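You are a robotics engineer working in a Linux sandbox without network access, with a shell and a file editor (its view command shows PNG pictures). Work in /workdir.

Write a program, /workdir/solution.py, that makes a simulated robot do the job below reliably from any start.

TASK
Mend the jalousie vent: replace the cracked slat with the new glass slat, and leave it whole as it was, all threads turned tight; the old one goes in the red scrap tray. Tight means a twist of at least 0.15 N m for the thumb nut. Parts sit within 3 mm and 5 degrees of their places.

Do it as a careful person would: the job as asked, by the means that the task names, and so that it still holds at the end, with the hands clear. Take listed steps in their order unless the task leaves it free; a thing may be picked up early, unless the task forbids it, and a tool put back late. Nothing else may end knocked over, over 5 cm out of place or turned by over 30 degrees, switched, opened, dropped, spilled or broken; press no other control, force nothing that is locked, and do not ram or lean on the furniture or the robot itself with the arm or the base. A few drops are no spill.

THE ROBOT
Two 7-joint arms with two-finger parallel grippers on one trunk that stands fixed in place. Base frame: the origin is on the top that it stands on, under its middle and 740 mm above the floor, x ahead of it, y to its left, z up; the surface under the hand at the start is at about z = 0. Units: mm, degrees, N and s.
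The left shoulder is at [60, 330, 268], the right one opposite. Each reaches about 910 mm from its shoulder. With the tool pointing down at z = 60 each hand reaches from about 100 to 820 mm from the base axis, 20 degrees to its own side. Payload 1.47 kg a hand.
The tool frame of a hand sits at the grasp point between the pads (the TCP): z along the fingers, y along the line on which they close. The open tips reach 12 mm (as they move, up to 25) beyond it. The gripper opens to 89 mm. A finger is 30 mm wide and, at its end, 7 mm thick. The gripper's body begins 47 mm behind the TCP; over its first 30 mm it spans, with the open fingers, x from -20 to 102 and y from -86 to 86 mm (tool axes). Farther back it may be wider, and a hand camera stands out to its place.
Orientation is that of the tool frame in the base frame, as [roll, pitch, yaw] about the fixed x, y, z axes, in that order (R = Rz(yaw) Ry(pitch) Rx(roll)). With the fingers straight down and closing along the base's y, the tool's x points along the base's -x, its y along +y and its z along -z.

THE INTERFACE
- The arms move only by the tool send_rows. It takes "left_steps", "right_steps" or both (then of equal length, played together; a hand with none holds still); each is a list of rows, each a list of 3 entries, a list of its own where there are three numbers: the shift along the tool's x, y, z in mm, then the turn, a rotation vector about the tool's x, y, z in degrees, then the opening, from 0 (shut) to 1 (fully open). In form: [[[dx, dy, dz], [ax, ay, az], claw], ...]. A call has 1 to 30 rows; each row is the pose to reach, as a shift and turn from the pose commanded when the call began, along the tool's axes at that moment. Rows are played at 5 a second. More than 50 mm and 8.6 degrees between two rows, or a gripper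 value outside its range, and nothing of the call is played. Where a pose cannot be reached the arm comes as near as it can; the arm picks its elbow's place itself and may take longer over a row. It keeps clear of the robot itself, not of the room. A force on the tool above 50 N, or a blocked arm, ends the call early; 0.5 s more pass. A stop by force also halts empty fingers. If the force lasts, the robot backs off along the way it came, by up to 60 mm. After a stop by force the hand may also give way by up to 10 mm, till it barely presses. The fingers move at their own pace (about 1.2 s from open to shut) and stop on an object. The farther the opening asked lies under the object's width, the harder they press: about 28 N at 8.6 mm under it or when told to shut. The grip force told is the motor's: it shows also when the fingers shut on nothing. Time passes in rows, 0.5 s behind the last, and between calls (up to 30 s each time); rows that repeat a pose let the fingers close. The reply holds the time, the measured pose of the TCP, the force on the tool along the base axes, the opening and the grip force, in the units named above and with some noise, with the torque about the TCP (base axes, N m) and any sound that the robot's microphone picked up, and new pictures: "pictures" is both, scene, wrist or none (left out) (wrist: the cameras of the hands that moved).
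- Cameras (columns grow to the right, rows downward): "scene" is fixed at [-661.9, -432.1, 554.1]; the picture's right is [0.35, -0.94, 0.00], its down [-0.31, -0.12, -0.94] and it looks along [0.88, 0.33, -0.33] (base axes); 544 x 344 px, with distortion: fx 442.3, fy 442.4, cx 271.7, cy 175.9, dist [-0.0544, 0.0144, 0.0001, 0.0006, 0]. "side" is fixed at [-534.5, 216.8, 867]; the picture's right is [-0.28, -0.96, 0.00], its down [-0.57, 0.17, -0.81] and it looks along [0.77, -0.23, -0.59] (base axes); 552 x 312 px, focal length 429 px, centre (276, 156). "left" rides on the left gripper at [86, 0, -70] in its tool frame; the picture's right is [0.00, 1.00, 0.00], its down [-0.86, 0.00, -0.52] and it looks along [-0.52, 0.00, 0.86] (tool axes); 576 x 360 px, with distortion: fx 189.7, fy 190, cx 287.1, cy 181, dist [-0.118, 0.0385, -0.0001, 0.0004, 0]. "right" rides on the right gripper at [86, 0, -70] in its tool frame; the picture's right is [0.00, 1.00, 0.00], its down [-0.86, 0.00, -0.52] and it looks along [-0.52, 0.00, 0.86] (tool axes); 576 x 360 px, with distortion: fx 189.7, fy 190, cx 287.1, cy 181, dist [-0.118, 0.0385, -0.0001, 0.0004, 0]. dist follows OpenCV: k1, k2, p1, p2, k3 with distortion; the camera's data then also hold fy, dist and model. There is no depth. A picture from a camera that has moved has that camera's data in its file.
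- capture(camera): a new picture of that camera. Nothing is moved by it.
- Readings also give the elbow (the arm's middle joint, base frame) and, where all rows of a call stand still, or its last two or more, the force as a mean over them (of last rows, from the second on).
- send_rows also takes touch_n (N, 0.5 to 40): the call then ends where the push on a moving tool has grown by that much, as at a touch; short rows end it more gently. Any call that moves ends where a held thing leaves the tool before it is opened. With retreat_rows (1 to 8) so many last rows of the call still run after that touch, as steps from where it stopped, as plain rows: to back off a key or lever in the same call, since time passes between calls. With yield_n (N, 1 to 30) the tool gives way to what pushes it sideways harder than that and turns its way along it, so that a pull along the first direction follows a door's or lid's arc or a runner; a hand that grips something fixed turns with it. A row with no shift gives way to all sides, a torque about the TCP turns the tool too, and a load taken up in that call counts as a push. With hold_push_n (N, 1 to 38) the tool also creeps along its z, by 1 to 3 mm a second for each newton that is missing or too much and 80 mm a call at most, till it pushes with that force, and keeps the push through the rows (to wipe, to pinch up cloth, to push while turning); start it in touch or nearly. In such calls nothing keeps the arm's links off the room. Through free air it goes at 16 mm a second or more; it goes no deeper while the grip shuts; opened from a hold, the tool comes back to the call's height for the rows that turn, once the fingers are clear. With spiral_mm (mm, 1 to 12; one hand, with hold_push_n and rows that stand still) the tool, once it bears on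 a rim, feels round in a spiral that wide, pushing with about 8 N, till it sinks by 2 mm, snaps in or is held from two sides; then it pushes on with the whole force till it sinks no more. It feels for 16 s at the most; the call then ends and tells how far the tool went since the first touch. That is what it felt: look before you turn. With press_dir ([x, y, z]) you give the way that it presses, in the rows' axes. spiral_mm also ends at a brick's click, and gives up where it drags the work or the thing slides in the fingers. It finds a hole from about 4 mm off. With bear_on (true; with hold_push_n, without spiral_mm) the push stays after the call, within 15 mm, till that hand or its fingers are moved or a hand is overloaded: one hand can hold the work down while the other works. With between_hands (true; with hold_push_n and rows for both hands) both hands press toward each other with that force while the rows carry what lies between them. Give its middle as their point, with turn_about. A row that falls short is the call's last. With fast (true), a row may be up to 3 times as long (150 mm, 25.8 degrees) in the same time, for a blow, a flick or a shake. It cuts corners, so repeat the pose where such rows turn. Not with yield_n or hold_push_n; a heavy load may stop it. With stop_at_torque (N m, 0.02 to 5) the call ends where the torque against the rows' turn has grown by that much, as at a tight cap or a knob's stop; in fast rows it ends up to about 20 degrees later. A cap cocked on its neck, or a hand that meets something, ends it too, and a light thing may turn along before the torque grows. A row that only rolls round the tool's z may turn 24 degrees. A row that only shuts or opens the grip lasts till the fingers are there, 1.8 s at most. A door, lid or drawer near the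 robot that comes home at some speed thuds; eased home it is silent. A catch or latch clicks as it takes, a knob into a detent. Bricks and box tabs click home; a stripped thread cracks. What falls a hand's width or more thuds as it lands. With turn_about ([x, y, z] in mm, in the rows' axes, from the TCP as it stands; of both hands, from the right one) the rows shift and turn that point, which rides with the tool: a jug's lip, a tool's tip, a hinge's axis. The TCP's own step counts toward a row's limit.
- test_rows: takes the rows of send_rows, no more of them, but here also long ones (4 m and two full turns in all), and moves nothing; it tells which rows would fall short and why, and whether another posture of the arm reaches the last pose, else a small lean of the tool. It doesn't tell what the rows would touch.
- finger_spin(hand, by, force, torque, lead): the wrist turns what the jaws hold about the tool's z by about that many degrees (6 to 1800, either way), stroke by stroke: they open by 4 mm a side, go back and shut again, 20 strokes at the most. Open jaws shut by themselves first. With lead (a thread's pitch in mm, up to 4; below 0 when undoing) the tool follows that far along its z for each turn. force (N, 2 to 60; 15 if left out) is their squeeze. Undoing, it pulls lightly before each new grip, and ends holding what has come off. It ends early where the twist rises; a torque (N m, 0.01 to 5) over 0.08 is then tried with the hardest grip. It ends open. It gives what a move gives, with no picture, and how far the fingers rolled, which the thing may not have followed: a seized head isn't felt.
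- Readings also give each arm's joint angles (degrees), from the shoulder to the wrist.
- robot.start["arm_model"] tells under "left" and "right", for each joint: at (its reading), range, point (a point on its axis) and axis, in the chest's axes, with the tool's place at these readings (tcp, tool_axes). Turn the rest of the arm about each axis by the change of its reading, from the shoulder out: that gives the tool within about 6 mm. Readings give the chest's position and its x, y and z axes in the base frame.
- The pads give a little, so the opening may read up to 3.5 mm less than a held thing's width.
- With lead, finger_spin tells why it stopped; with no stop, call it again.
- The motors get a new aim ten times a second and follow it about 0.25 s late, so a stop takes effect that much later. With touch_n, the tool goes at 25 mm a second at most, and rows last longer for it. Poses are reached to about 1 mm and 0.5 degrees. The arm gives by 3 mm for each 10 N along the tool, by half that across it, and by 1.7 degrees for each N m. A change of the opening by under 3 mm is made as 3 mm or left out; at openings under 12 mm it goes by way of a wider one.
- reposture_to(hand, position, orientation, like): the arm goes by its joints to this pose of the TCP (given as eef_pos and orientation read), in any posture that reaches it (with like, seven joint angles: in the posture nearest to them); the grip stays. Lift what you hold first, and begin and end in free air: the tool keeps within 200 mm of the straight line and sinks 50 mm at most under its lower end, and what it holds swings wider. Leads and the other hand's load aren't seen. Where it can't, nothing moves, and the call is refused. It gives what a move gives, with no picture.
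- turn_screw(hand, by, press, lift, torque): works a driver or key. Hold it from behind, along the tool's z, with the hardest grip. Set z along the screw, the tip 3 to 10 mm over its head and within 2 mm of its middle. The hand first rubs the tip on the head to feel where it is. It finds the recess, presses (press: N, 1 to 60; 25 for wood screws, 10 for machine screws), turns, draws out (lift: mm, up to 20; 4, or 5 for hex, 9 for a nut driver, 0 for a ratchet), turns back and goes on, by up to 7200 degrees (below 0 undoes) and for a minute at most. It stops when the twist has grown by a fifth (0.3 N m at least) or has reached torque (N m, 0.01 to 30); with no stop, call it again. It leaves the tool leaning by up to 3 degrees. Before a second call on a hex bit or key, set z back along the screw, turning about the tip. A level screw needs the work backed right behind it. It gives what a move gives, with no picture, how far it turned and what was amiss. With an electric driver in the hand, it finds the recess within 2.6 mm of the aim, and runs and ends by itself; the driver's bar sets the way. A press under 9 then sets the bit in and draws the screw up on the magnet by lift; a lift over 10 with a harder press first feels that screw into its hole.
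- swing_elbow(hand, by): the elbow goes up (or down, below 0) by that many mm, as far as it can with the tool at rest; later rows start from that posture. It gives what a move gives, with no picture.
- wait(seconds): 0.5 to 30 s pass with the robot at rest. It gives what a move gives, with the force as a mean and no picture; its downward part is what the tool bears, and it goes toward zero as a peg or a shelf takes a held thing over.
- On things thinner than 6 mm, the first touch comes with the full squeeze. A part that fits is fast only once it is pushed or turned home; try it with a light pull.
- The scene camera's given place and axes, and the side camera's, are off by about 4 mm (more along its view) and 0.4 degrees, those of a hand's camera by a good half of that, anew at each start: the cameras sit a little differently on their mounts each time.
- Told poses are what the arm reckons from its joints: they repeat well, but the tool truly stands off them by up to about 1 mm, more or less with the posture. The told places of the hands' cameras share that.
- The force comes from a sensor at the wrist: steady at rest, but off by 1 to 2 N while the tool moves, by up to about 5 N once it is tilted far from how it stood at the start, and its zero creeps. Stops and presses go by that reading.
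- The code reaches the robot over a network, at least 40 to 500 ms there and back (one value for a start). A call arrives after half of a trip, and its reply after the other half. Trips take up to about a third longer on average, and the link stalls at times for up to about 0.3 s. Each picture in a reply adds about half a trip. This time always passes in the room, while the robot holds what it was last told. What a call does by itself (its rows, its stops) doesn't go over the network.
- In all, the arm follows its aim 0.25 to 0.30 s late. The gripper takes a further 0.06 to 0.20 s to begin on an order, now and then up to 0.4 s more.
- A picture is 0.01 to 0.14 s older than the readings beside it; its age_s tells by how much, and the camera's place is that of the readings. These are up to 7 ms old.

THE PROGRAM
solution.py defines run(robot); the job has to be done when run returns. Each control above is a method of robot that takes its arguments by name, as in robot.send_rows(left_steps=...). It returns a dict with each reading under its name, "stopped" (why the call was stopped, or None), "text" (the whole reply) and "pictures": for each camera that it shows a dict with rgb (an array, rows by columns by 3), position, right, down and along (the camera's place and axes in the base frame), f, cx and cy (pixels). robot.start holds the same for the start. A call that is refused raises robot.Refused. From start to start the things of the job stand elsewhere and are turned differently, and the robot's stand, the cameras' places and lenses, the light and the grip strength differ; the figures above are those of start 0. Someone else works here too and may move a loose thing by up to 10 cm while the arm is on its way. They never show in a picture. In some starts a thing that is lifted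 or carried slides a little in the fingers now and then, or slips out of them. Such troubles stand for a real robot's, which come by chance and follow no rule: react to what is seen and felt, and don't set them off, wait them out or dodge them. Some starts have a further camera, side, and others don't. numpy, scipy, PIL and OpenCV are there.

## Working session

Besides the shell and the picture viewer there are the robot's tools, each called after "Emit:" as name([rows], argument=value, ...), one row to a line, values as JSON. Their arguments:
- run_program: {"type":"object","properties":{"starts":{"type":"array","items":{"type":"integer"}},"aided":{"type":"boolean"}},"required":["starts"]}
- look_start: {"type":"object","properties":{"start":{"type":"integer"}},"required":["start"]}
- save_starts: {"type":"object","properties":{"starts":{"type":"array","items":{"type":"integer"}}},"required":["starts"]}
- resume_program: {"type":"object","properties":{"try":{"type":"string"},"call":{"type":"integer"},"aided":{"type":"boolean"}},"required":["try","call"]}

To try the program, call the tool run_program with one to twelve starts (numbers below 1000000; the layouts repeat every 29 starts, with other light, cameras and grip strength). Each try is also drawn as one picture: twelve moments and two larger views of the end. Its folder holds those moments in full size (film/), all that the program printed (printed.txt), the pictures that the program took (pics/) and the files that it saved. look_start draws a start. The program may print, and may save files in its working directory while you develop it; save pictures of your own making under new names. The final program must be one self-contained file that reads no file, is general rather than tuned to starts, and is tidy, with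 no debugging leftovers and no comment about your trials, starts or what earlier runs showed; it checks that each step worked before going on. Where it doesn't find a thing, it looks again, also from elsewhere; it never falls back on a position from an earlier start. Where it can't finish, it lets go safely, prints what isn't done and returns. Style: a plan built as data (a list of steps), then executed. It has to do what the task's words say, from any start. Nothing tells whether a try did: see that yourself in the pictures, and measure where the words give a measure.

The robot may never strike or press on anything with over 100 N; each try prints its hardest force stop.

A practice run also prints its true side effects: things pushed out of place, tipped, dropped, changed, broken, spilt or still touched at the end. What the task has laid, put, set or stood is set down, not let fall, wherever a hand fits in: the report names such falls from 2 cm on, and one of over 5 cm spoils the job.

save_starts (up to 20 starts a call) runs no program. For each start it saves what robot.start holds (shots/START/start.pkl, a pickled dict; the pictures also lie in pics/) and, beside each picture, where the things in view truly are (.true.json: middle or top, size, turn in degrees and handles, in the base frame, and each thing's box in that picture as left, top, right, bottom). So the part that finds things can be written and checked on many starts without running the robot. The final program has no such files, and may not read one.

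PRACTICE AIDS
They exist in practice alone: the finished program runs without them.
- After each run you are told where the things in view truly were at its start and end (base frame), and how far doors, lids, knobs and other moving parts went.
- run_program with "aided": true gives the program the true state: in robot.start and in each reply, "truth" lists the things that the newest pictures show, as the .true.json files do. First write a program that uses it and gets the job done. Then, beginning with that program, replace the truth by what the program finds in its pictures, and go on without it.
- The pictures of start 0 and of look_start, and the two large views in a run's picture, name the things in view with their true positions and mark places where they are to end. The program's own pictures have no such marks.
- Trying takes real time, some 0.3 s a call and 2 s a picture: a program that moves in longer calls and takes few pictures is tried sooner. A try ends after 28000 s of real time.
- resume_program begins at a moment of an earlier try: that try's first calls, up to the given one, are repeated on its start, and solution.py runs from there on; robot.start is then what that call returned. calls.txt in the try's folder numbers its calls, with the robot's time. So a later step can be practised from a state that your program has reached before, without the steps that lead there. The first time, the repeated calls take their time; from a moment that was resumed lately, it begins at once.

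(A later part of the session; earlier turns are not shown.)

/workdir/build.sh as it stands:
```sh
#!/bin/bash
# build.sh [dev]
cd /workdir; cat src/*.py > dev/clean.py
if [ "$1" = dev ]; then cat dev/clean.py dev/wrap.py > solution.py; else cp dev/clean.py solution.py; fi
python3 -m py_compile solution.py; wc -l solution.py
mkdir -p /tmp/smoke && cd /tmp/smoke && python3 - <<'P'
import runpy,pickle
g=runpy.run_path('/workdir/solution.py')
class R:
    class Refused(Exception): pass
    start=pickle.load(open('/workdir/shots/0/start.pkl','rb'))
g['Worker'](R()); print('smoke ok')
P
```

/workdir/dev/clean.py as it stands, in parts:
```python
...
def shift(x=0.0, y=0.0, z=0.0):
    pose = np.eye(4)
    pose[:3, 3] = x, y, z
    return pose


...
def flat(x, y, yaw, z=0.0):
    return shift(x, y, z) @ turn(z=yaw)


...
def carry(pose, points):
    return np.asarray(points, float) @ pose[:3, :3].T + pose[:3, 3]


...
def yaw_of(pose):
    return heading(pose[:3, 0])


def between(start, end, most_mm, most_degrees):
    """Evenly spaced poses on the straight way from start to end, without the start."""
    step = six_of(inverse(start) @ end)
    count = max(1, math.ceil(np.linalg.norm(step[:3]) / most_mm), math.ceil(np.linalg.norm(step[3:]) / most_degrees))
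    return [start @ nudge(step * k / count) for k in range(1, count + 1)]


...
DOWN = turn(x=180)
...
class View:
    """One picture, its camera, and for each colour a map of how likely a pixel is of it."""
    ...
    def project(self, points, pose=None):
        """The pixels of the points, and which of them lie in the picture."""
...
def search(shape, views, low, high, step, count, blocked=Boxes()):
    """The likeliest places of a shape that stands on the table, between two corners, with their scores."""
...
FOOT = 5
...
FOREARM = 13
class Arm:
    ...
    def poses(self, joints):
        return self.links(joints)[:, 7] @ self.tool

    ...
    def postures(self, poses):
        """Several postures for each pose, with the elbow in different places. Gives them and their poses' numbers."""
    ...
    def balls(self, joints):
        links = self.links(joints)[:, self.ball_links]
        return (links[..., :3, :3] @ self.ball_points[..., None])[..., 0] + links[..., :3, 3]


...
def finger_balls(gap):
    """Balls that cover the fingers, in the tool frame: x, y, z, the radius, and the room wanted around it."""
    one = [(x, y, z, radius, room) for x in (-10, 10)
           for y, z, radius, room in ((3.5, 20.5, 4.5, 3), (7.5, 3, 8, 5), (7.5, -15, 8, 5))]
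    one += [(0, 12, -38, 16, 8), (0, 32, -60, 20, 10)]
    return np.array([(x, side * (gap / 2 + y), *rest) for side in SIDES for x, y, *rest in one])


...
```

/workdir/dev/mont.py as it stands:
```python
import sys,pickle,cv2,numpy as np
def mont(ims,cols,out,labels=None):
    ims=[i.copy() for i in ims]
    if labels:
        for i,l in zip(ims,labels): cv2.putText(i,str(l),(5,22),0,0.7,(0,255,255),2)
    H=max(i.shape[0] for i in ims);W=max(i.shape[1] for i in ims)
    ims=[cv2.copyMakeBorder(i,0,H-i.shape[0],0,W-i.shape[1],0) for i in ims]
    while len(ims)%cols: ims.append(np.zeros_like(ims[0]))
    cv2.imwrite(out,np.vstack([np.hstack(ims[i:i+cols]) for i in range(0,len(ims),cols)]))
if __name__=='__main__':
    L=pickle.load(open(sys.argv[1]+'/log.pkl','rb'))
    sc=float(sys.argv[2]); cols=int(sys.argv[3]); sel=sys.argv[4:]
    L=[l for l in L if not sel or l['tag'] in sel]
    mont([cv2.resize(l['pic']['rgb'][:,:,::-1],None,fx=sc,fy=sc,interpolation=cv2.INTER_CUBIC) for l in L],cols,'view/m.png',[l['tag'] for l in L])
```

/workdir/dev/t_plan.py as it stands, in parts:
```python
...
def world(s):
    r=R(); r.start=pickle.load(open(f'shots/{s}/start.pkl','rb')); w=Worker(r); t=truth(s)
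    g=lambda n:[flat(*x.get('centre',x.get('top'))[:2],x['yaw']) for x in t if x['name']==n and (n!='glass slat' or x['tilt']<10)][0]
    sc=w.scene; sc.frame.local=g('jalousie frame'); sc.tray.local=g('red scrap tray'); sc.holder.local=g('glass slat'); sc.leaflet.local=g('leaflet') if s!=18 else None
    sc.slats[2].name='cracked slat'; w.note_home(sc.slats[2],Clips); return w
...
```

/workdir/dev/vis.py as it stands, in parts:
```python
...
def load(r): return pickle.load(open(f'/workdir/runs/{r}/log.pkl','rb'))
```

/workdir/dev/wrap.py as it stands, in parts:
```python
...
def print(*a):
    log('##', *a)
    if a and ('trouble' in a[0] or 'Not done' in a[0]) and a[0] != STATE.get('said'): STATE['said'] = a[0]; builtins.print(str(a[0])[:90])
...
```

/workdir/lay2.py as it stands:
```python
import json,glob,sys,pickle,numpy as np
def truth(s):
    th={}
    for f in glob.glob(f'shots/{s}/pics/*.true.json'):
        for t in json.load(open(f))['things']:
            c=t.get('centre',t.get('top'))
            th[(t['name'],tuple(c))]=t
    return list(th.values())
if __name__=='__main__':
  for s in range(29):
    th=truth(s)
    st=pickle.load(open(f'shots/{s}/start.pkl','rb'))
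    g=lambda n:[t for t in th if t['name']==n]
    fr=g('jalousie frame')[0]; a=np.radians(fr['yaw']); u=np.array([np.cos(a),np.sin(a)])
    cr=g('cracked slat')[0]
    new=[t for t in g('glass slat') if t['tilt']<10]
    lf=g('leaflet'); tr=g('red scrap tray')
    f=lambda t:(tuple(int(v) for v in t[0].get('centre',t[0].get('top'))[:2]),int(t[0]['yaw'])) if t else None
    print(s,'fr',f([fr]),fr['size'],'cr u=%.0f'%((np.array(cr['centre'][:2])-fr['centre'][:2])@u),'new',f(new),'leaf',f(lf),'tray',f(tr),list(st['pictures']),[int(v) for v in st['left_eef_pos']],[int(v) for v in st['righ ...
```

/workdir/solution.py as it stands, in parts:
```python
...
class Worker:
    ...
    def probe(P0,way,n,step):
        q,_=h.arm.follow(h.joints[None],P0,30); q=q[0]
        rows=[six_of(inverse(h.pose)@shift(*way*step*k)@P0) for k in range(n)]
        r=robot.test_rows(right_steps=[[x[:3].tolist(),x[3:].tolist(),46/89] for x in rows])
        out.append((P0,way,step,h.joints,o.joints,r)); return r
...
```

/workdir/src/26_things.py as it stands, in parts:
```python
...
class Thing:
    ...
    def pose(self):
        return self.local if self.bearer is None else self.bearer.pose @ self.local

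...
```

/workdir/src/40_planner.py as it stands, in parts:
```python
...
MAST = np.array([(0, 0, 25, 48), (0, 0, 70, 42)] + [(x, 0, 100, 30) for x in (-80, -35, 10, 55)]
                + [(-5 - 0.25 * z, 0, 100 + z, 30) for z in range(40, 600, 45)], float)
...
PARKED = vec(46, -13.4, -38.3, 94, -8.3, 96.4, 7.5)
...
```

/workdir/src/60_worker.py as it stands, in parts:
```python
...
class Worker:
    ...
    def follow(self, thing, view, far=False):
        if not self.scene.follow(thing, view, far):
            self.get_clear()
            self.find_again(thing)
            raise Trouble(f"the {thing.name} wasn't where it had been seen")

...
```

```bash
cd /workdir && cat dev/vis.py | head -40; for r in 011_start0 011_start14; do echo $r; grep -A14 -m1 -B6 'slipped' runs/$r/log.txt | cut -c1-150; done; python3 - <<'P'
import sys; sys.path.insert(0,'/workdir/dev')
import pickle
for r in ('011_start0','011_start14'):
    L=pickle.load(open(f'/workdir/runs/{r}/log.pkl','rb'))
    for l in L[-1:]:
        print(r,l['tag'],[(t['name'],t.get('centre',t.get('top')),t['yaw'],t.get('tilt')) for t in l['truth'] if 'crack' in t['name'] or 'frame' in t['name']])
P
```

```text
import pickle,sys,time,glob,os
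sys.path.insert(0,'/workdir/dev'); sys.path.insert(0,'/workdir')
from mont import mont
from lay2 import truth
for f in ['00_head','10_geometry','20_views','22_shapes','24_fit','26_things']: exec(open(f'/workdir/src/{f}.py').read())
np.set_printoptions(precision=2,suppress=True,linewidth=170)
def toolpose(r,h):
    T=np.eye(4); T[:3,:3]=Rotation.from_euler('xyz',r[h+'_orientation'],degrees=True).as_matrix(); T[:3,3]=r[h+'_eef_pos']; return T
def gripper_boxes(gap):
    tip=25-13*np.clip((gap-45)/44,0,1)**2
    B=[(shift(0,0,-78),(78,130,64))]
    for s in(-1,1):
        B+=[(shift(0,s*(gap/2+8),tip-30),(34,20,63)),(shift(0,s*(gap/4+32),tip-70),(38,gap/2+30,48))]
    return Boxes(B)
def logview(l,mount=np.eye(4)):
    h=l['cam']
    hb=gripper_boxes(l['read'][h+'_finger_gap']).at(toolpose(l['read'],h)) if h in('left','right') else None
    return View(l['pic'],mount,hb)
def draw(v,items,mount=np.eye(4),sc=2,reach=2,hb=Boxes()):
    im=cv2.resize(v.rgb[:,:,::-1].astype(np.uint8),None,fx=sc,fy=sc,interpolation=cv2.INTER_CUBIC)
    for shape,pose in items:
        pts,found,out,w=match_edges(shape,pose,v,v.pose@mount,hb,reach)
        px=v.project(carry(pose,pts),v.pose@mount)[0]
        for p,f,o,ww in zip(px,found,out,w):
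            c=(0,255,0) if ww>.3 and abs((p-f)@o)<1 else (0,0,255) if ww>.3 else (255,0,255)
            cv2.circle(im,tuple(np.rint(((p+.5)*sc-.5)*16).astype(int)),16,c,-1,cv2.LINE_AA,4)
    return im
def load(r): return pickle.load(open(f'/workdir/runs/{r}/log.pkl','rb'))
011_start0
   fit@149 vent  d[-0.0 -0.2 0.0 0.0 -0.0 0.0] s0.44 n273 err[-0.2 -0.7 0.5] tilt0 
150 t347 l 1x[0.0 -0.3 -0.1] -> [468.0 18.8 86.1] F[0.0 0.0 -0.4] Mz0.01 g17.8  
151 t349 l 3x[0.1 -0.2 5.1] {'touch_n': 5}-> [466.2 17.7 81.7] F[-0.2 -0.1 -0.5] Mz0.02 g17.8  
152 t350 l 1x[0.0 0.0 0.0] -> [466.3 17.8 81.6] F[-0.3 -0.4 -0.3] Mz0.06 g5.9  
153 t355 l 23x[-0.2 0.0 -89.8] {'touch_n': 7}-> [508.2 37.2 158.9] F[-0.1 -0.3 -2.0] Mz-0.01 g5.9  
154 t358 l REPOSE dq1 -> [459.9 68.8 379.6] F[-0.1 -0.1 -0.4] Mz0.01 g0.0 STOP the held thing left the tool; the commanded p 
##   trouble: the cracked slat slipped out of the fingers
   fit@155 cracked slat seat d[-0.1 -2.1 0.7 0.0 -0.8 -2.4] s0.01 n1 err[16.8 -20.2 7.8 1.9] tilt89 
156 t361 l REPOSE dq3 -> [526.5 330.8 527.6] F[-0.3 -0.1 -0.4] Mz0.01 g0.0  
157 t362 l REPOSE dq0 -> [470.1 329.2 431.2] F[0.0 -0.1 -0.1] Mz0.01 g0.0  
   fit@161 cracked slat seat d[3.0 -2.9 7.4 0.3 -3.9 -1.9] s0.06 n22 err[20.1 -15.5 14.1 2.8] tilt90 
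162 t367 l 9x[30.4 159.1 11.3][-5 30 19] -> [500.1 171.1 419.5] F[0.2 -0.3 -0.4] Mz0.03 g0.0  
164 t369 l REPOSE dq5 -> [469.8 330.5 430.8] F[-0.2 -0.4 -0.2] Mz0.01 g0.0  
165 t371 r 9x[30.4 -159.4 10.6][5 30 -19] -> [500.2 -169.3 420.1] F[0.4 0.5 0.5] Mz-0.02 g88.9  
167 t374 r REPOSE dq6 -> [470.2 -329.6 431.0] F[0.3 -0.3 -0.1] Mz0.00 g88.9  
   fit@166 cracked slat seat d[3.6 -1.8 9.2 0.5 2.1 -4.0] s0.04 n22 err[18.4 -11.4 16.1 4.1] tilt90 
##   trouble: the cracked slat can't be found
   fit@168 cracked slat seat d[-0.1 1.9 -0.1 0.0 0.0 1.2] s0.04 n4 err[13.0 -19.3 10.2 7.5] tilt90 
   fit@172 cracked slat seat d[2.8 -2.4 6.3 0.8 -3.5 -2.0] s0.04 n14 err[19.4 -15.8 13.2 2.9] tilt90 
173 t378 l 9x[30.2 160.5 10.6][-5 30 20] -> [499.9 169.8 420.9] F[-0.1 -0.7 -0.5] Mz0.06 g0.0  
175 t381 l REPOSE dq5 -> [470.3 330.6 430.8] F[-0.2 -0.5 -0.1] Mz0.00 g0.0  
011_start14
155 t322 r 1x[-0.3 -0.6 -0.0] -> [498.8 -117.1 86.8] F[-0.2 -0.1 0.7] Mz0.00 g18.0  
156 t323 r 1x[0.2 0.0 0.4] -> [498.6 -117.0 87.0] F[-0.2 0.0 0.6] Mz0.01 g18.0  
157 t324 r 1x[0.2 0.2 0.3] -> [498.3 -115.8 85.9] F[-0.2 -0.1 0.8] Mz0.01 g18.0  
158 t325 r 3x[-0.4 0.6 4.2] {'touch_n': 5}-> [497.0 -115.3 81.9] F[0.0 -0.2 0.5] Mz0.00 g18.0  
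159 t327 r 1x[0.0 0.0 0.0] -> [496.7 -114.8 82.4] F[-1.6 1.1 2.1] Mz-0.05 g6.0  
160 t330 r 23x[0.3 -0.0 -89.2] {'touch_n': 7}-> [517.6 -129.4 122.9] F[-0.3 -0.1 0.6] Mz0.00 g0.0 STOP the held thing left the tool; the commanded p 
##   trouble: the cracked slat slipped out of the fingers
161 t331 r 1x[0.0 0.0 0.0] -> [517.6 -129.3 123.0] F[-0.4 0.0 0.5] Mz0.00 g18.0  
162 t334 r 11x[0.1 0.2 -41.3] {'touch_n': 7}-> [535.4 -141.6 158.9] F[-0.3 -0.1 0.2] Mz0.00 g18.0  
   fit@163 cracked slat seat d[-0.3 0.3 -0.0 -0.2 0.4 -0.3] s0.21 n25 err[0.8 -0.7 0.8 0.1] tilt30 
164 t337 r REPOSE dq3 -> [470.1 -330.5 431.1] F[-0.4 0.4 0.2] Mz0.02 g18.0  
   fit@168 cracked slat seat d[-0.4 0.4 -3.8 -0.2 -0.0 -0.0] s0.27 n80 err[-1.1 0.2 -2.3 0.1] tilt30 
169 t342 l 9x[29.0 158.8 10.9][-5 30 19] -> [499.2 170.9 421.4] F[-0.2 0.3 1.0] Mz-0.01 g40.0  
171 t344 l REPOSE dq6 -> [469.9 330.3 431.0] F[-0.6 -0.2 0.1] Mz0.00 g40.0  
172 t347 r 9x[30.1 -160.4 11.5][5 29 -19] -> [500.3 -170.4 419.3] F[-0.1 0.3 0.4] Mz0.01 g18.0  
174 t349 r REPOSE dq6 -> [470.6 -330.4 431.2] F[-0.1 -0.1 0.5] Mz0.02 g18.0  
   fit@173 cracked slat seat d[0.2 0.0 -3.9 -0.6 -0.0 -0.0] s0.27 n132 err[-0.8 0.7 -2.5 0.1] tilt30 
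##   trouble: the cracked slat can't be found
   fit@175 cracked slat seat d[-0.6 0.5 -0.5 -0.5 0.3 -0.1] s0.37 n41 err[0.1 -0.6 0.6 0.2] tilt30 
176 t354 r REPOSE dq1 -> [533.8 -139.6 159.0] F[-0.5 0.2 0.5] Mz0.02 g18.0  
   find@177 vent [453.6 -86.4 0.0 -33.9] s0.43 n403 err[1.6 -0.4 0.1] tilt0
011_start0 221 [('jalousie frame', [418.0, -3.0, 53.0], 24.0, 0), ('cracked slat', [431.0, 27.0, 35.0], -72.0, 90)]
011_start14 234 [('jalousie frame', [452.0, -86.0, 53.0], -34.0, 0), ('cracked slat', [502.0, -111.0, 44.0], -19.0, 63)]
```

```bash
cd /workdir && python3 - <<'P'
import sys; sys.path.insert(0,'/workdir/dev')
from vis import *
ims=[]
for r,tags in (('011_start0',['155','161']),('011_start14',None)):
    L=load(r); D={l['tag']:l for l in L}
    if tags is None: tags=[l['tag'] for l in L if 186<int(l['tag'])<200 and l['cam']=='right'][:2]
    for t in tags:
        l=D[t]; im=l['pic']['rgb'][:,:,::-1].astype(np.uint8)
        v=View(l['pic']); c=[x for x in l['truth'] if 'crack' in x['name']][0]['centre']
        p=v.project(np.array([c],float))[0][0]
        d=np.linalg.norm(v.pose[:3,3]-c); h=int(190*170/d)
        crop=cv2.getRectSubPix(im,(int(h*3.2),2*h),tuple(map(float,p)))
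        ims.append(cv2.resize(crop,(576,360),interpolation=cv2.INTER_CUBIC))
cv2.imwrite('view/m.png',np.vstack([np.hstack(ims[i:i+2]) for i in range(0,len(ims),2)]))
P
```

```text
(no output)
```

View /workdir/view/m.png

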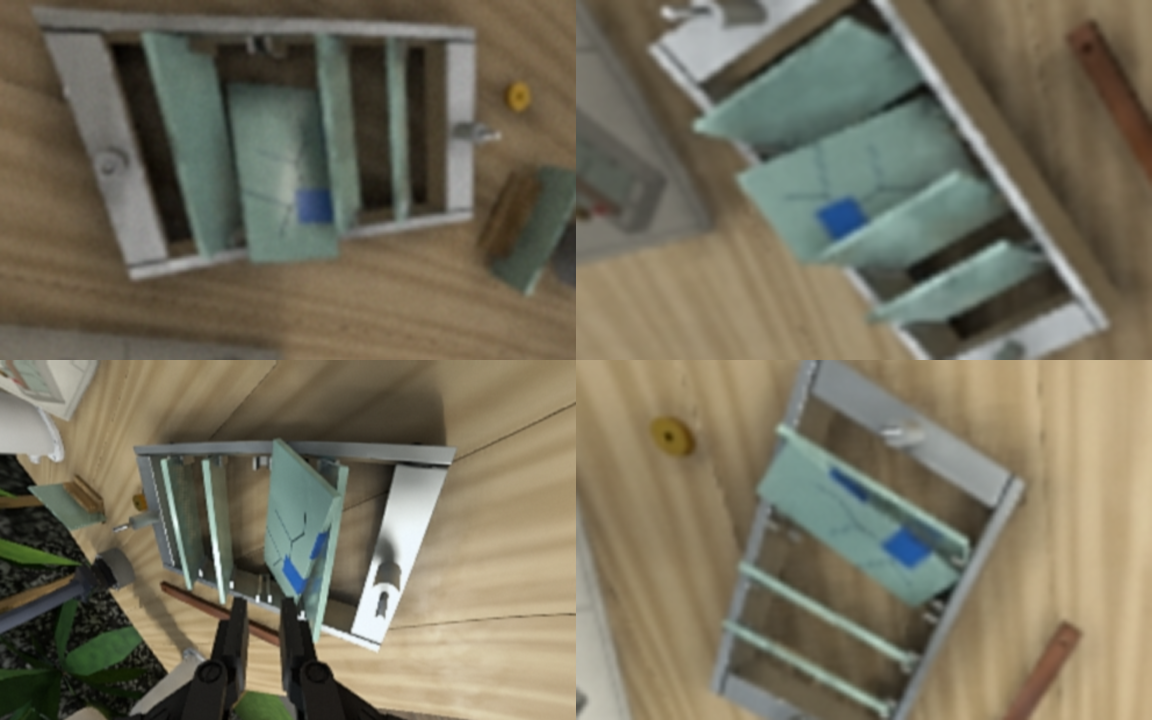

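```bash
cd /workdir && cat dev/t_plan.py; grep -n "reach" runs/015_start40/log.txt | head -5 | cut -c1-330; python3 - <<'P'
import pickle
P=pickle.load(open('/workdir/runs/016_start11/probe.pkl','rb'))
print(len(P))
for p in P[:12]:
    print([round(x) for x in p[0][:3,3]],p[1],p[2],p[5]['text'][:330].replace('\n',' '))
P
```

```text
import sys,pickle,time,os
os.environ['OMP_NUM_THREADS']='1'; os.environ['OPENBLAS_NUM_THREADS']='1'
sys.path.insert(0,'/workdir'); os.chdir('/workdir')
from lay2 import truth
exec(open('/workdir/dev/clean.py').read())
np.set_printoptions(precision=0,suppress=True,linewidth=200)
class R:
    class Refused(Exception): pass
def world(s):
    r=R(); r.start=pickle.load(open(f'shots/{s}/start.pkl','rb')); w=Worker(r); t=truth(s)
    g=lambda n:[flat(*x.get('centre',x.get('top'))[:2],x['yaw']) for x in t if x['name']==n and (n!='glass slat' or x['tilt']<10)][0]
    sc=w.scene; sc.frame.local=g('jalousie frame'); sc.tray.local=g('red scrap tray'); sc.holder.local=g('glass slat'); sc.leaflet.local=g('leaflet') if s!=18 else None
    sc.slats[2].name='cracked slat'; w.note_home(sc.slats[2],Clips); return w
def setj(h,q): h.joints=q; h.pose=h.arm.poses(q[None])[0]
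def one(s):
    w=world(s); out=[]; t0=time.process_time(); legs=[0]
    def repose(self,pose,joints): setj(self,joints); self.parked=False; legs[0]+=1
    def move(self,goal,**k): setj(self,self.arm.follow(self.joints[None],goal,12)[0][0]); self.parked=False
    Hand.repose=repose; Hand.move=move
    words=''
    try:
        for h in w.hands.values():
            for k in range(8): h.move(raised(h.pose,max(380-h.pose[2,3],0)/(8-k)))
        w.park_both()
        for words,act,*a in PLAN[2:]:
            part,target=w.scene[a[0]],w.places[a[1]]
            hand,lane=w.best_pick(part,target); w.change_to(hand); hand.gap=part.kind.approach
            w.planner.travel(hand,lane.joints)
            part.rest(hand.pose@inverse(lane.grasp),hand); hand.load=part; hand.gap=part.kind.width
            if lane.sweep: hand.move(hand.pose@turn(z=-lane.sweep/4)); hand.move(hand.pose@turn(z=-lane.sweep/4))
            if not w.lanes(hand,part,target,target.seats(hand,part),[inverse(part.local)]):
                show,take=w.best_meeting(part,target); w.planner.travel(hand,show.joints); t=w.planner.other(hand); t.gap=18; w.planner.travel(t,take.joints)
                for k in (30,15,0): t.move(take.seat@shift(z=k)@take.grasp)
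                hand.load=None; t.take(part,take.seat,take.grasp); t.gap=6; hand.gap=18; hand.move(hand.pose@shift(z=-50)); w.hand=t; w.planner.park(hand)
                out.append('OVER %s %s %s %.1f %.1f'%(show.seat[:3,3],six_of(lane.grasp@DOWN)[[0,4]],six_of(take.grasp@DOWN)[[0,4]],show.cost,take.cost)); hand=t
            put=w.lanes(hand,part,target,target.seats(hand,part),[inverse(part.local)])[0]
            w.planner.travel(hand,put.joints)
            hand.load=None; part.rest(put.seat,target.base,target); hand.gap=part.kind.approach
            g=six_of(lane.grasp@DOWN); extra=''
            if part.kind is SLAT: extra='a%d'%g[4]
            if isinstance(target,Tray): extra+='b%d'%np.degrees(np.arccos(put.seat[2,2]))
            if lane.sweep or put.sweep: extra='s%d'%(lane.sweep or put.sweep) if (lane.sweep or put.sweep)!=240 else ''
            out.append('%s%.1f/%.1f%s'%(hand.name[0].upper(),lane.cost,put.cost,extra))
        w.park_both()
    except (Trouble,IndexError) as e: out.append('FAIL '+words+': '+str(e))
    return '%2d %2.0fs %d '%(s,time.process_time()-t0,legs[0])+' '.join(out)
if __name__=='__main__':
    from multiprocessing import Pool
    for r in Pool(2).imap(one,[int(a) for a in sys.argv[1:]] or range(29)): print(r,flush=True)
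44:36 t61 r 8x[0.0 0.0 -0.5][0 0 -168] -> [179.1 269.3 121.2] F[-0.1 3.2 0.2] Mz-0.02 g26.7  ["right hand out of reach, approached as far as the arm can: row 6 (row 6: the arm would meet the robot's body; short by 0.0 mm and 23.0 degrees)"]
47:39 t67 r 8x[0.2 -0.3 0.3][0 0 168] -> [180.1 268.1 121.0] F[-0.1 -0.2 0.0] Mz0.00 g37.7  ["right hand out of reach, approached as far as the arm can: row 8 (row 8: the arm would meet the robot's body; short by 0.0 mm and 4.0 degrees)"]
51:43 t75 r 8x[-0.9 0.1 -0.3][0 0 168] -> [176.0 266.0 122.4] F[0.2 0.1 0.0] Mz0.01 g38.0  ["right hand out of reach, approached as far as the arm can: row 8 (row 8: the arm would meet the robot's body; short by 0.0 mm and 10.0 degrees)"]
58:49 t86 r 13x[-0.2 -0.1 -48.9] {'touch_n': 7}-> [177.1 265.4 121.2] F[2.6 -1.4 -2.2] Mz0.00 g45.2  ['right hand out of reach, approached as far as the arm can: row 1 (row 1: the arm would meet the other arm; short by 3.0 mm and 0.0 degrees)']
76:64 t110 r 8x[0.0 0.0 -0.5][0 0 -168] -> [173.9 263.5 122.5] F[0.6 3.6 -0.2] Mz-0.02 g28.1  ["right hand out of reach, approached as far as the arm can: row 5 (row 5: the arm would meet the robot's body; short by 0.0 mm and 4.0 degrees)"]
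48
[273, 219, 121] [-0.88699492  0.46177918  0.        ] 5.5 right hand would fall short: row 1, 2, 3, 4, 5, 6, 7, 8, 9, 10, 11, 12, 13, 14, 15, 16, 17, 18, 19, 20, 21, 22, 23, 24, 25, 26, 27, 28, 29, 30 (row 1: joint 7 at its end (1 is at the shoulder); short by 271.0 mm and 91.0 degrees; no clear posture reaches the last pose from here)
[273, 219, 121] [-0.88699492  0.46177918  0.        ] 5.5 right hand would fall short: row 1, 2, 3, 4, 5, 6, 7, 8, 9, 10, 11, 12, 13, 14, 15, 16, 17, 18, 19, 20, 21, 22, 23, 24, 25, 26, 27, 28, 29, 30 (row 1: joint 7 at its end (1 is at the shoulder); short by 271.0 mm and 121.0 degrees; no clear posture reaches the last pose from here)
[273, 219, 121] [-0.88699492  0.46177918  0.        ] 5.5 right hand would fall short: row 1, 2, 3, 4, 5, 6, 7, 8, 9, 10, 11, 12, 13, 14, 15, 16, 17, 18, 19, 20, 21, 22, 23, 24, 25, 26, 27, 28, 29, 30 (row 1: joint 7 at its end (1 is at the shoulder); short by 269.0 mm and 151.0 degrees; no clear posture reaches the last pose from here)
[273, 219, 121] [-0.88699492  0.46177918  0.        ] 5.5 right hand would fall short: row 23, 24, 25, 26, 27, 28, 29, 30 (row 23: the arm would meet the other arm; short by 8.0 mm and 0.0 degrees; no clear posture reaches the last pose from here)
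[273, 219, 121] [-0.88699492  0.46177918  0.        ] 5.5 right hand would fall short: row 19, 20, 21, 22, 23, 24, 25, 26, 27, 28, 29, 30 (row 19: the arm would meet the other arm; short by 4.0 mm and 0.0 degrees; no clear posture reaches the last pose from here)
[273, 219, 121] [-0.88699492  0.46177918  0.        ] 5.5 right hand would fall short: row 13, 14, 15, 16, 17, 18, 19, 20, 21, 22, 23, 24, 25, 26, 27, 28, 29, 30 (row 13: the arm would meet the other arm; short by 5.0 mm and 0.0 degrees; no clear posture reaches the last pose from here)
[273, 219, 121] [-0.88699492  0.46177918  0.        ] 5.5 right hand would fall short: row 17, 18, 19, 20, 21, 22, 23, 24, 25, 26, 27, 28, 29, 30 (row 17: the arm would meet the other arm; short by 4.0 mm and 0.0 degrees; no clear posture reaches the last pose from here)
[273, 219, 121] [-0.88699492  0.46177918  0.        ] 5.5 right hand would fall short: row 22, 23, 24, 25, 26, 27, 28, 29, 30 (row 22: the arm would meet the other arm; short by 5.0 mm and 0.0 degrees; no clear posture reaches the last pose from here)
[273, 219, 121] [-0.88699492  0.46177918  0.        ] 5.5 right hand would fall short: row 20, 21, 22, 23, 24, 25, 26, 27, 28, 29, 30 (row 20: the arm would meet the robot's body; short by 6.0 mm and 0.0 degrees; no clear posture reaches the last pose from here)
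[273, 219, 121] [-0.88699492  0.46177918  0.        ] 5.5 right hand would fall short: row 23, 24, 25, 26, 27, 28, 29, 30 (row 23: the arm would meet the other arm; short by 6.0 mm and 0.0 degrees; no clear posture reaches the last pose from here)
[273, 219, 121] [-0.88699492  0.46177918  0.        ] 5.5 right hand would fall short: row 1, 2, 3, 4, 5, 6, 7, 8, 9, 10, 11, 12, 13, 14, 15, 16, 17, 18, 19, 20, 21, 22, 23, 24, 25, 26, 27, 28, 29, 30 (row 1: joint 7 at its end (1 is at the shoulder); short by 247.0 mm and 29.0 degrees; no clear posture reaches the last pose from here)
[273, 219, 121] [-0.88699492  0.46177918  0.        ] 5.5 right hand would fall short: row 1, 2, 3, 4, 5, 6, 7, 8, 9, 10, 11, 12, 13, 14, 15, 16, 17, 18, 19, 20, 21, 22, 23, 24, 25, 26, 27, 28, 29, 30 (row 1: joint 7 at its end (1 is at the shoulder); short by 269.0 mm and 62.0 degrees; no clear posture reaches the last pose from here)
```

```bash
cd /workdir && ./build.sh >/dev/null && grep -n -A22 "^def run" runs/016_start11/solution.py | tail -24 | cut -c1-170; sed -n 42,48p runs/015_start40/log.txt | cut -c1-110
```

```text
1436-            print("Not done: " + "; ".join(words for words, *_ in PLAN[number:]) + ".")
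1437-            break
1438-    else:
1439-        print("The vent is mended.")
1440-    if not worker.attempt(Worker.finish):
1441-        print("Not done: take the hands clear.")
1442-import re,pickle
1443:def run(robot):
1444-    w=Worker(robot); w.planner.park(w.hands['left']); h=w.hands['right']; o=w.hands['left']; h.set_jaws(46); out=[]
1445-    def probe(P0,way,n,step):
1446-        q,_=h.arm.follow(h.joints[None],P0,30); q=q[0]
1447-        rows=[six_of(inverse(h.pose)@shift(*way*step*k)@P0) for k in range(n)]
1448-        r=robot.test_rows(right_steps=[[x[:3].tolist(),x[3:].tolist(),46/89] for x in rows])
1449-        out.append((P0,way,step,h.joints,o.joints,r)); return r
1450-    h.move(flat(330,150,0,330)@DOWN)
1451-    for z in (121,200):
1452-      for yaw in range(0,360,30):
1453-        P=flat(60+240*math.cos(-.48),330+240*math.sin(-.48),yaw,z)@DOWN
1454-        r=probe(P,vec(-math.cos(-.48),-math.sin(-.48),0),30,5.5)
1455-        if yaw==0 and z==121: print({k:str(v)[:420] for k,v in r.items()})
1456-    h.move(flat(330,0,0,330)@DOWN)
1457-    for z in (40,100):
1458-      for yaw in range(0,360,30): probe(flat(290,0,yaw,z)@DOWN,vec(-1,0,0),30,8)
1459-    pickle.dump(out,open('probe.pkl','wb'))
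34 t57 r 3x[0.3 0.2 4.3] {'touch_n': 5}-> [179.5 268.5 120.5] F[0.1 0.0 0.3] Mz0.01 g46.4  
35 t59 r 5x[0.0 0.0 -0.0][0 0 84] -> [179.0 268.0 120.9] F[0.2 0.0 0.0] Mz0.01 g38.3  
36 t61 r 8x[0.0 0.0 -0.5][0 0 -168] -> [179.1 269.3 121.2] F[-0.1 3.2 0.2] Mz-0.02 g26.7  ["right hand out of 
37 t62 r 2x[0.0 0.0 -1.5] -> [179.1 269.3 121.2] F[0.4 3.7 -1.3] Mz-0.01 g26.7  
38 t63 r 7x[0.1 -0.0 -7.0] {'touch_n': 4}-> [178.3 267.8 121.3] F[-1.5 -1.2 0.1] Mz0.03 g26.7 STOP the force o
39 t67 r 8x[0.2 -0.3 0.3][0 0 168] -> [180.1 268.1 121.0] F[-0.1 -0.2 0.0] Mz0.00 g37.7  ["right hand out of r
40 t70 r 8x[0.0 0.0 -0.5][0 0 -168] -> [176.3 266.3 121.2] F[-5.6 -6.5 4.2] Mz-0.01 g28.1  
```

```bash
cd /workdir && cat > dev/t_probe.py <<'P'
import re
exec(open('/workdir/dev/t_plan.py').read().split('def one')[0])
w=world(11); h=w.hands['right']; o=w.hands['left']
for P0,way,step,q,oq,r in pickle.load(open('runs/016_start11/probe.pkl','rb')):
    m=re.search(r'\(row (\d+): ([^;]*); short by ([\d.]+)',r['text'])
    if not m or m[1]=='1': continue
    P=shift(*way*(step*(int(m[1])-1)-float(m[3])))@P0
    j=q[None]
    for p in between(h.arm.poses(j)[0],P0,10,3)+between(P0,P,10,3): j,_=h.arm.follow(j,p,4)
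    fb=finger_balls(46); pts=np.r_[h.arm.balls(j)[0],carry(P,fb[:,:3])][FOREARM:]; rad=np.r_[h.arm.ball_radii,fb[:,3]][FOREARM:]
    oth=np.r_[np.c_[o.arm.balls(oq[None])[0],o.arm.ball_radii][:8],MAST]
    d=np.linalg.norm(pts[:,None]-oth[:,:3],axis=2)-rad[:,None]-oth[:,3]
    i,k=np.unravel_index(d.argmin(),d.shape)
    print(P[:3,3],'yaw%4.0f'%yaw_of(P),m[2][-10:],'clear %.0f own %d other %d'%(d.min(),i+FOREARM,k),oth[k])
P
python3 dev/t_probe.py
```

```text
[173. 271. 121.] yaw  90  other arm clear 15 own 34 other 3 [ 60. 330. 210.  52.]
[189. 263. 121.] yaw 120  other arm clear 15 own 24 other 3 [ 60. 330. 210.  52.]
[219. 247. 121.] yaw 150  other arm clear 22 own 24 other 3 [ 60. 330. 210.  52.]
[198. 258. 121.] yaw 180  other arm clear 18 own 24 other 3 [ 60. 330. 210.  52.]
[175. 270. 121.] yaw-150  other arm clear 21 own 42 other 3 [ 60. 330. 210.  52.]
[186. 265. 121.] yaw-120 bot's body clear 19 own 42 other 3 [ 60. 330. 210.  52.]
[171. 272. 121.] yaw -90  other arm clear 13 own 42 other 3 [ 60. 330. 210.  52.]
[175. 270. 200.] yaw  90  other arm clear 9 own 34 other 4 [ 60. 330. 268.  56.]
[202. 256. 200.] yaw 120  other arm clear 23 own 24 other 4 [ 60. 330. 268.  56.]
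[222. 246. 200.] yaw 150  other arm clear 21 own 24 other 4 [ 60. 330. 268.  56.]
[196. 259. 200.] yaw 180  other arm clear 11 own 24 other 4 [ 60. 330. 268.  56.]
[178. 269. 200.] yaw-150  other arm clear 16 own 42 other 4 [ 60. 330. 268.  56.]
[190. 263. 200.] yaw-120  other arm clear 15 own 42 other 4 [ 60. 330. 268.  56.]
[169. 273. 200.] yaw -90  other arm clear 3 own 42 other 4 [ 60. 330. 268.  56.]
[107.   0.  40.] yaw  90 bot's body clear -47 own 34 other 13 [ 55.   0. 100.  30.]
[90.  0. 40.] yaw 120 bot's body clear -32 own 23 other 13 [ 55.   0. 100.  30.]
[79.  0. 40.] yaw 150 bot's body clear -27 own 21 other 13 [ 55.   0. 100.  30.]
[122.   0.  40.] yaw 180 bot's body clear -28 own 24 other 13 [ 55.   0. 100.  30.]
[80.  0. 40.] yaw-150 bot's body clear -27 own 21 other 13 [ 55.   0. 100.  30.]
[90.  0. 40.] yaw-120 bot's body clear -32 own 22 other 13 [ 55.   0. 100.  30.]
[107.   0.  40.] yaw -90 bot's body clear -47 own 42 other 13 [ 55.   0. 100.  30.]
[ 79.   0. 100.] yaw  90 bot's body clear -26 own 28 other 13 [ 55.   0. 100.  30.]
[ 68.   0. 100.] yaw 120 bot's body clear -18 own 31 other 13 [ 55.   0. 100.  30.]
[106.   0. 100.] yaw 180 bot's body clear -3 own 24 other 14 [-15.   0. 140.  30.]
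[ 69.   0. 100.] yaw-120 bot's body clear -19 own 39 other 13 [ 55.   0. 100.  30.]
[ 79.   0. 100.] yaw -90 bot's body clear -26 own 39 other 13 [ 55.   0. 100.  30.]
```

```bash
cd /workdir && grep -c "out of reach" runs/01[15]_*/log.txt | grep -v ":0" ; cat > dev/t_park.py <<'P'
exec(open('/workdir/dev/t_plan.py').read().split('def one')[0])
w=world(0); a=w.hands['right'].arm; b=w.hands['left'].arm
def show(q):
    B=a.balls(q[None])[0]; ext=(-B[:,1]+a.ball_radii); P=a.poses(q[None])[0]
    inner=(B[:,1]+a.ball_radii)[FOOT:]
    print(q,'tcp',P[:3,3],'yaw %.0f'%yaw_of(P),'out %.0f (ball %d) in %.0f minx %.0f elbow'%(ext.max(),ext.argmax(),inner.max(),(B[FOOT:,0]-a.ball_radii[FOOT:]).min()),B[9], 'L out %.0f'%(b.balls(q[None])[0][:,1]+a.ball_radii).max())
show(PARKED)
for x,y,z in ((470,-330,430),(470,-300,430),(520,-300,400),(560,-300,400)):
    P=flat(x,y,-90,z)@DOWN
    qs,_=a.postures(P[None])
    for q in qs[1:6]: show(q)
P
python3 dev/t_park.py
```

```text
runs/015_start40/log.txt:17
[ 46. -13. -38.  94.  -8.  96.   8.] tcp [ 470. -330.  431.] yaw 0 out 508 (ball 10) in -216 minx -58 elbow [  53. -372.  549.] L out 508
[-57. -16.  47.  94.  12.  97.  79.] tcp [ 470. -330.  430.] yaw -90 out 436 (ball 24) in -217 minx -19 elbow [  57. -271.  547.] L out 436
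[-27. -11.  23.  94.   4.  96.  86.] tcp [ 470. -330.  430.] yaw -90 out 445 (ball 10) in -201 minx -24 elbow [  51. -308.  552.] L out 445
[ -0. -10.  -0.  94.   0.  96.  90.] tcp [ 470. -330.  430.] yaw -90 out 467 (ball 10) in -192 minx -25 elbow [  51. -330.  553.] L out 467
[ 27. -11. -23.  94.  -4.  96.  94.] tcp [ 470. -330.  430.] yaw -90 out 488 (ball 10) in -200 minx -39 elbow [  51. -352.  552.] L out 488
[ 57. -16. -47.  94. -12.  97. 101.] tcp [ 470. -330.  430.] yaw -90 out 523 (ball 10) in -229 minx -66 elbow [  57. -388.  547.] L out 523
[-53. -16.  47.  94.  11.  97.  84.] tcp [ 470. -300.  430.] yaw -90 out 406 (ball 24) in -217 minx -22 elbow [  54. -273.  547.] L out 406
[-23. -11.  23.  94.   4.  96.  90.] tcp [ 470. -300.  430.] yaw -90 out 445 (ball 10) in -198 minx -25 elbow [  51. -309.  552.] L out 445
[  4. -10.  -0.  94.   0.  96.  94.] tcp [ 470. -300.  430.] yaw -90 out 467 (ball 10) in -192 minx -24 elbow [  52. -331.  553.] L out 467
[ 31. -11. -23.  94.  -4.  96.  98.] tcp [ 470. -300.  430.] yaw -90 out 487 (ball 10) in -203 minx -43 elbow [  54. -352.  552.] L out 487
[ 62. -16. -47.  94. -11.  97. 105.] tcp [ 470. -300.  430.] yaw -90 out 519 (ball 10) in -234 minx -69 elbow [  62. -387.  547.] L out 520
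[-48.  -3.  51.  90.   2.  91.  92.] tcp [ 520. -300.  400.] yaw -90 out 455 (ball 10) in -219 minx 6 elbow [  91. -319.  551.] L out 455
[-21.  -2.  24.  90.   1.  91.  93.] tcp [ 520. -300.  400.] yaw -90 out 461 (ball 10) in -197 minx 6 elbow [  92. -325.  551.] L out 461
[ 4. -2.  0. 90.  0. 91. 94.] tcp [ 520. -300.  400.] yaw -90 out 464 (ball 10) in -192 minx -3 elbow [  92. -328.  551.] L out 464
[ 28.  -2. -24.  90.  -1.  91.  94.] tcp [ 520. -300.  400.] yaw -90 out 467 (ball 10) in -202 minx -36 elbow [  92. -331.  551.] L out 467
[ 56.  -3. -51.  90.  -2.  91.  95.] tcp [ 520. -300.  400.] yaw -90 out 472 (ball 10) in -227 minx -64 elbow [  93. -337.  551.] L out 473
[-40.  10.  49.  80.  -7.  93.  99.] tcp [ 560. -300.  400.] yaw -90 out 488 (ball 10) in -211 minx 40 elbow [ 136. -354.  541.] L out 488
[-19.   7.  24.  80.  -3.  93.  96.] tcp [ 560. -300.  400.] yaw -90 out 473 (ball 10) in -196 minx 27 elbow [ 134. -337.  543.] L out 473
[ 3.  7.  0. 80.  0. 93. 93.] tcp [ 560. -300.  400.] yaw -90 out 462 (ball 10) in -192 minx -3 elbow [ 133. -326.  543.] L out 462
[ 25.   7. -24.  80.   3.  93.  91.] tcp [ 560. -300.  400.] yaw -90 out 450 (ball 10) in -200 minx -32 elbow [ 132. -314.  543.] L out 450
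[ 47.  10. -49.  80.   7.  93.  88.] tcp [ 560. -300.  400.] yaw -90 out 432 (ball 10) in -217 minx -56 elbow [ 133. -297.  541.] L out 433
```

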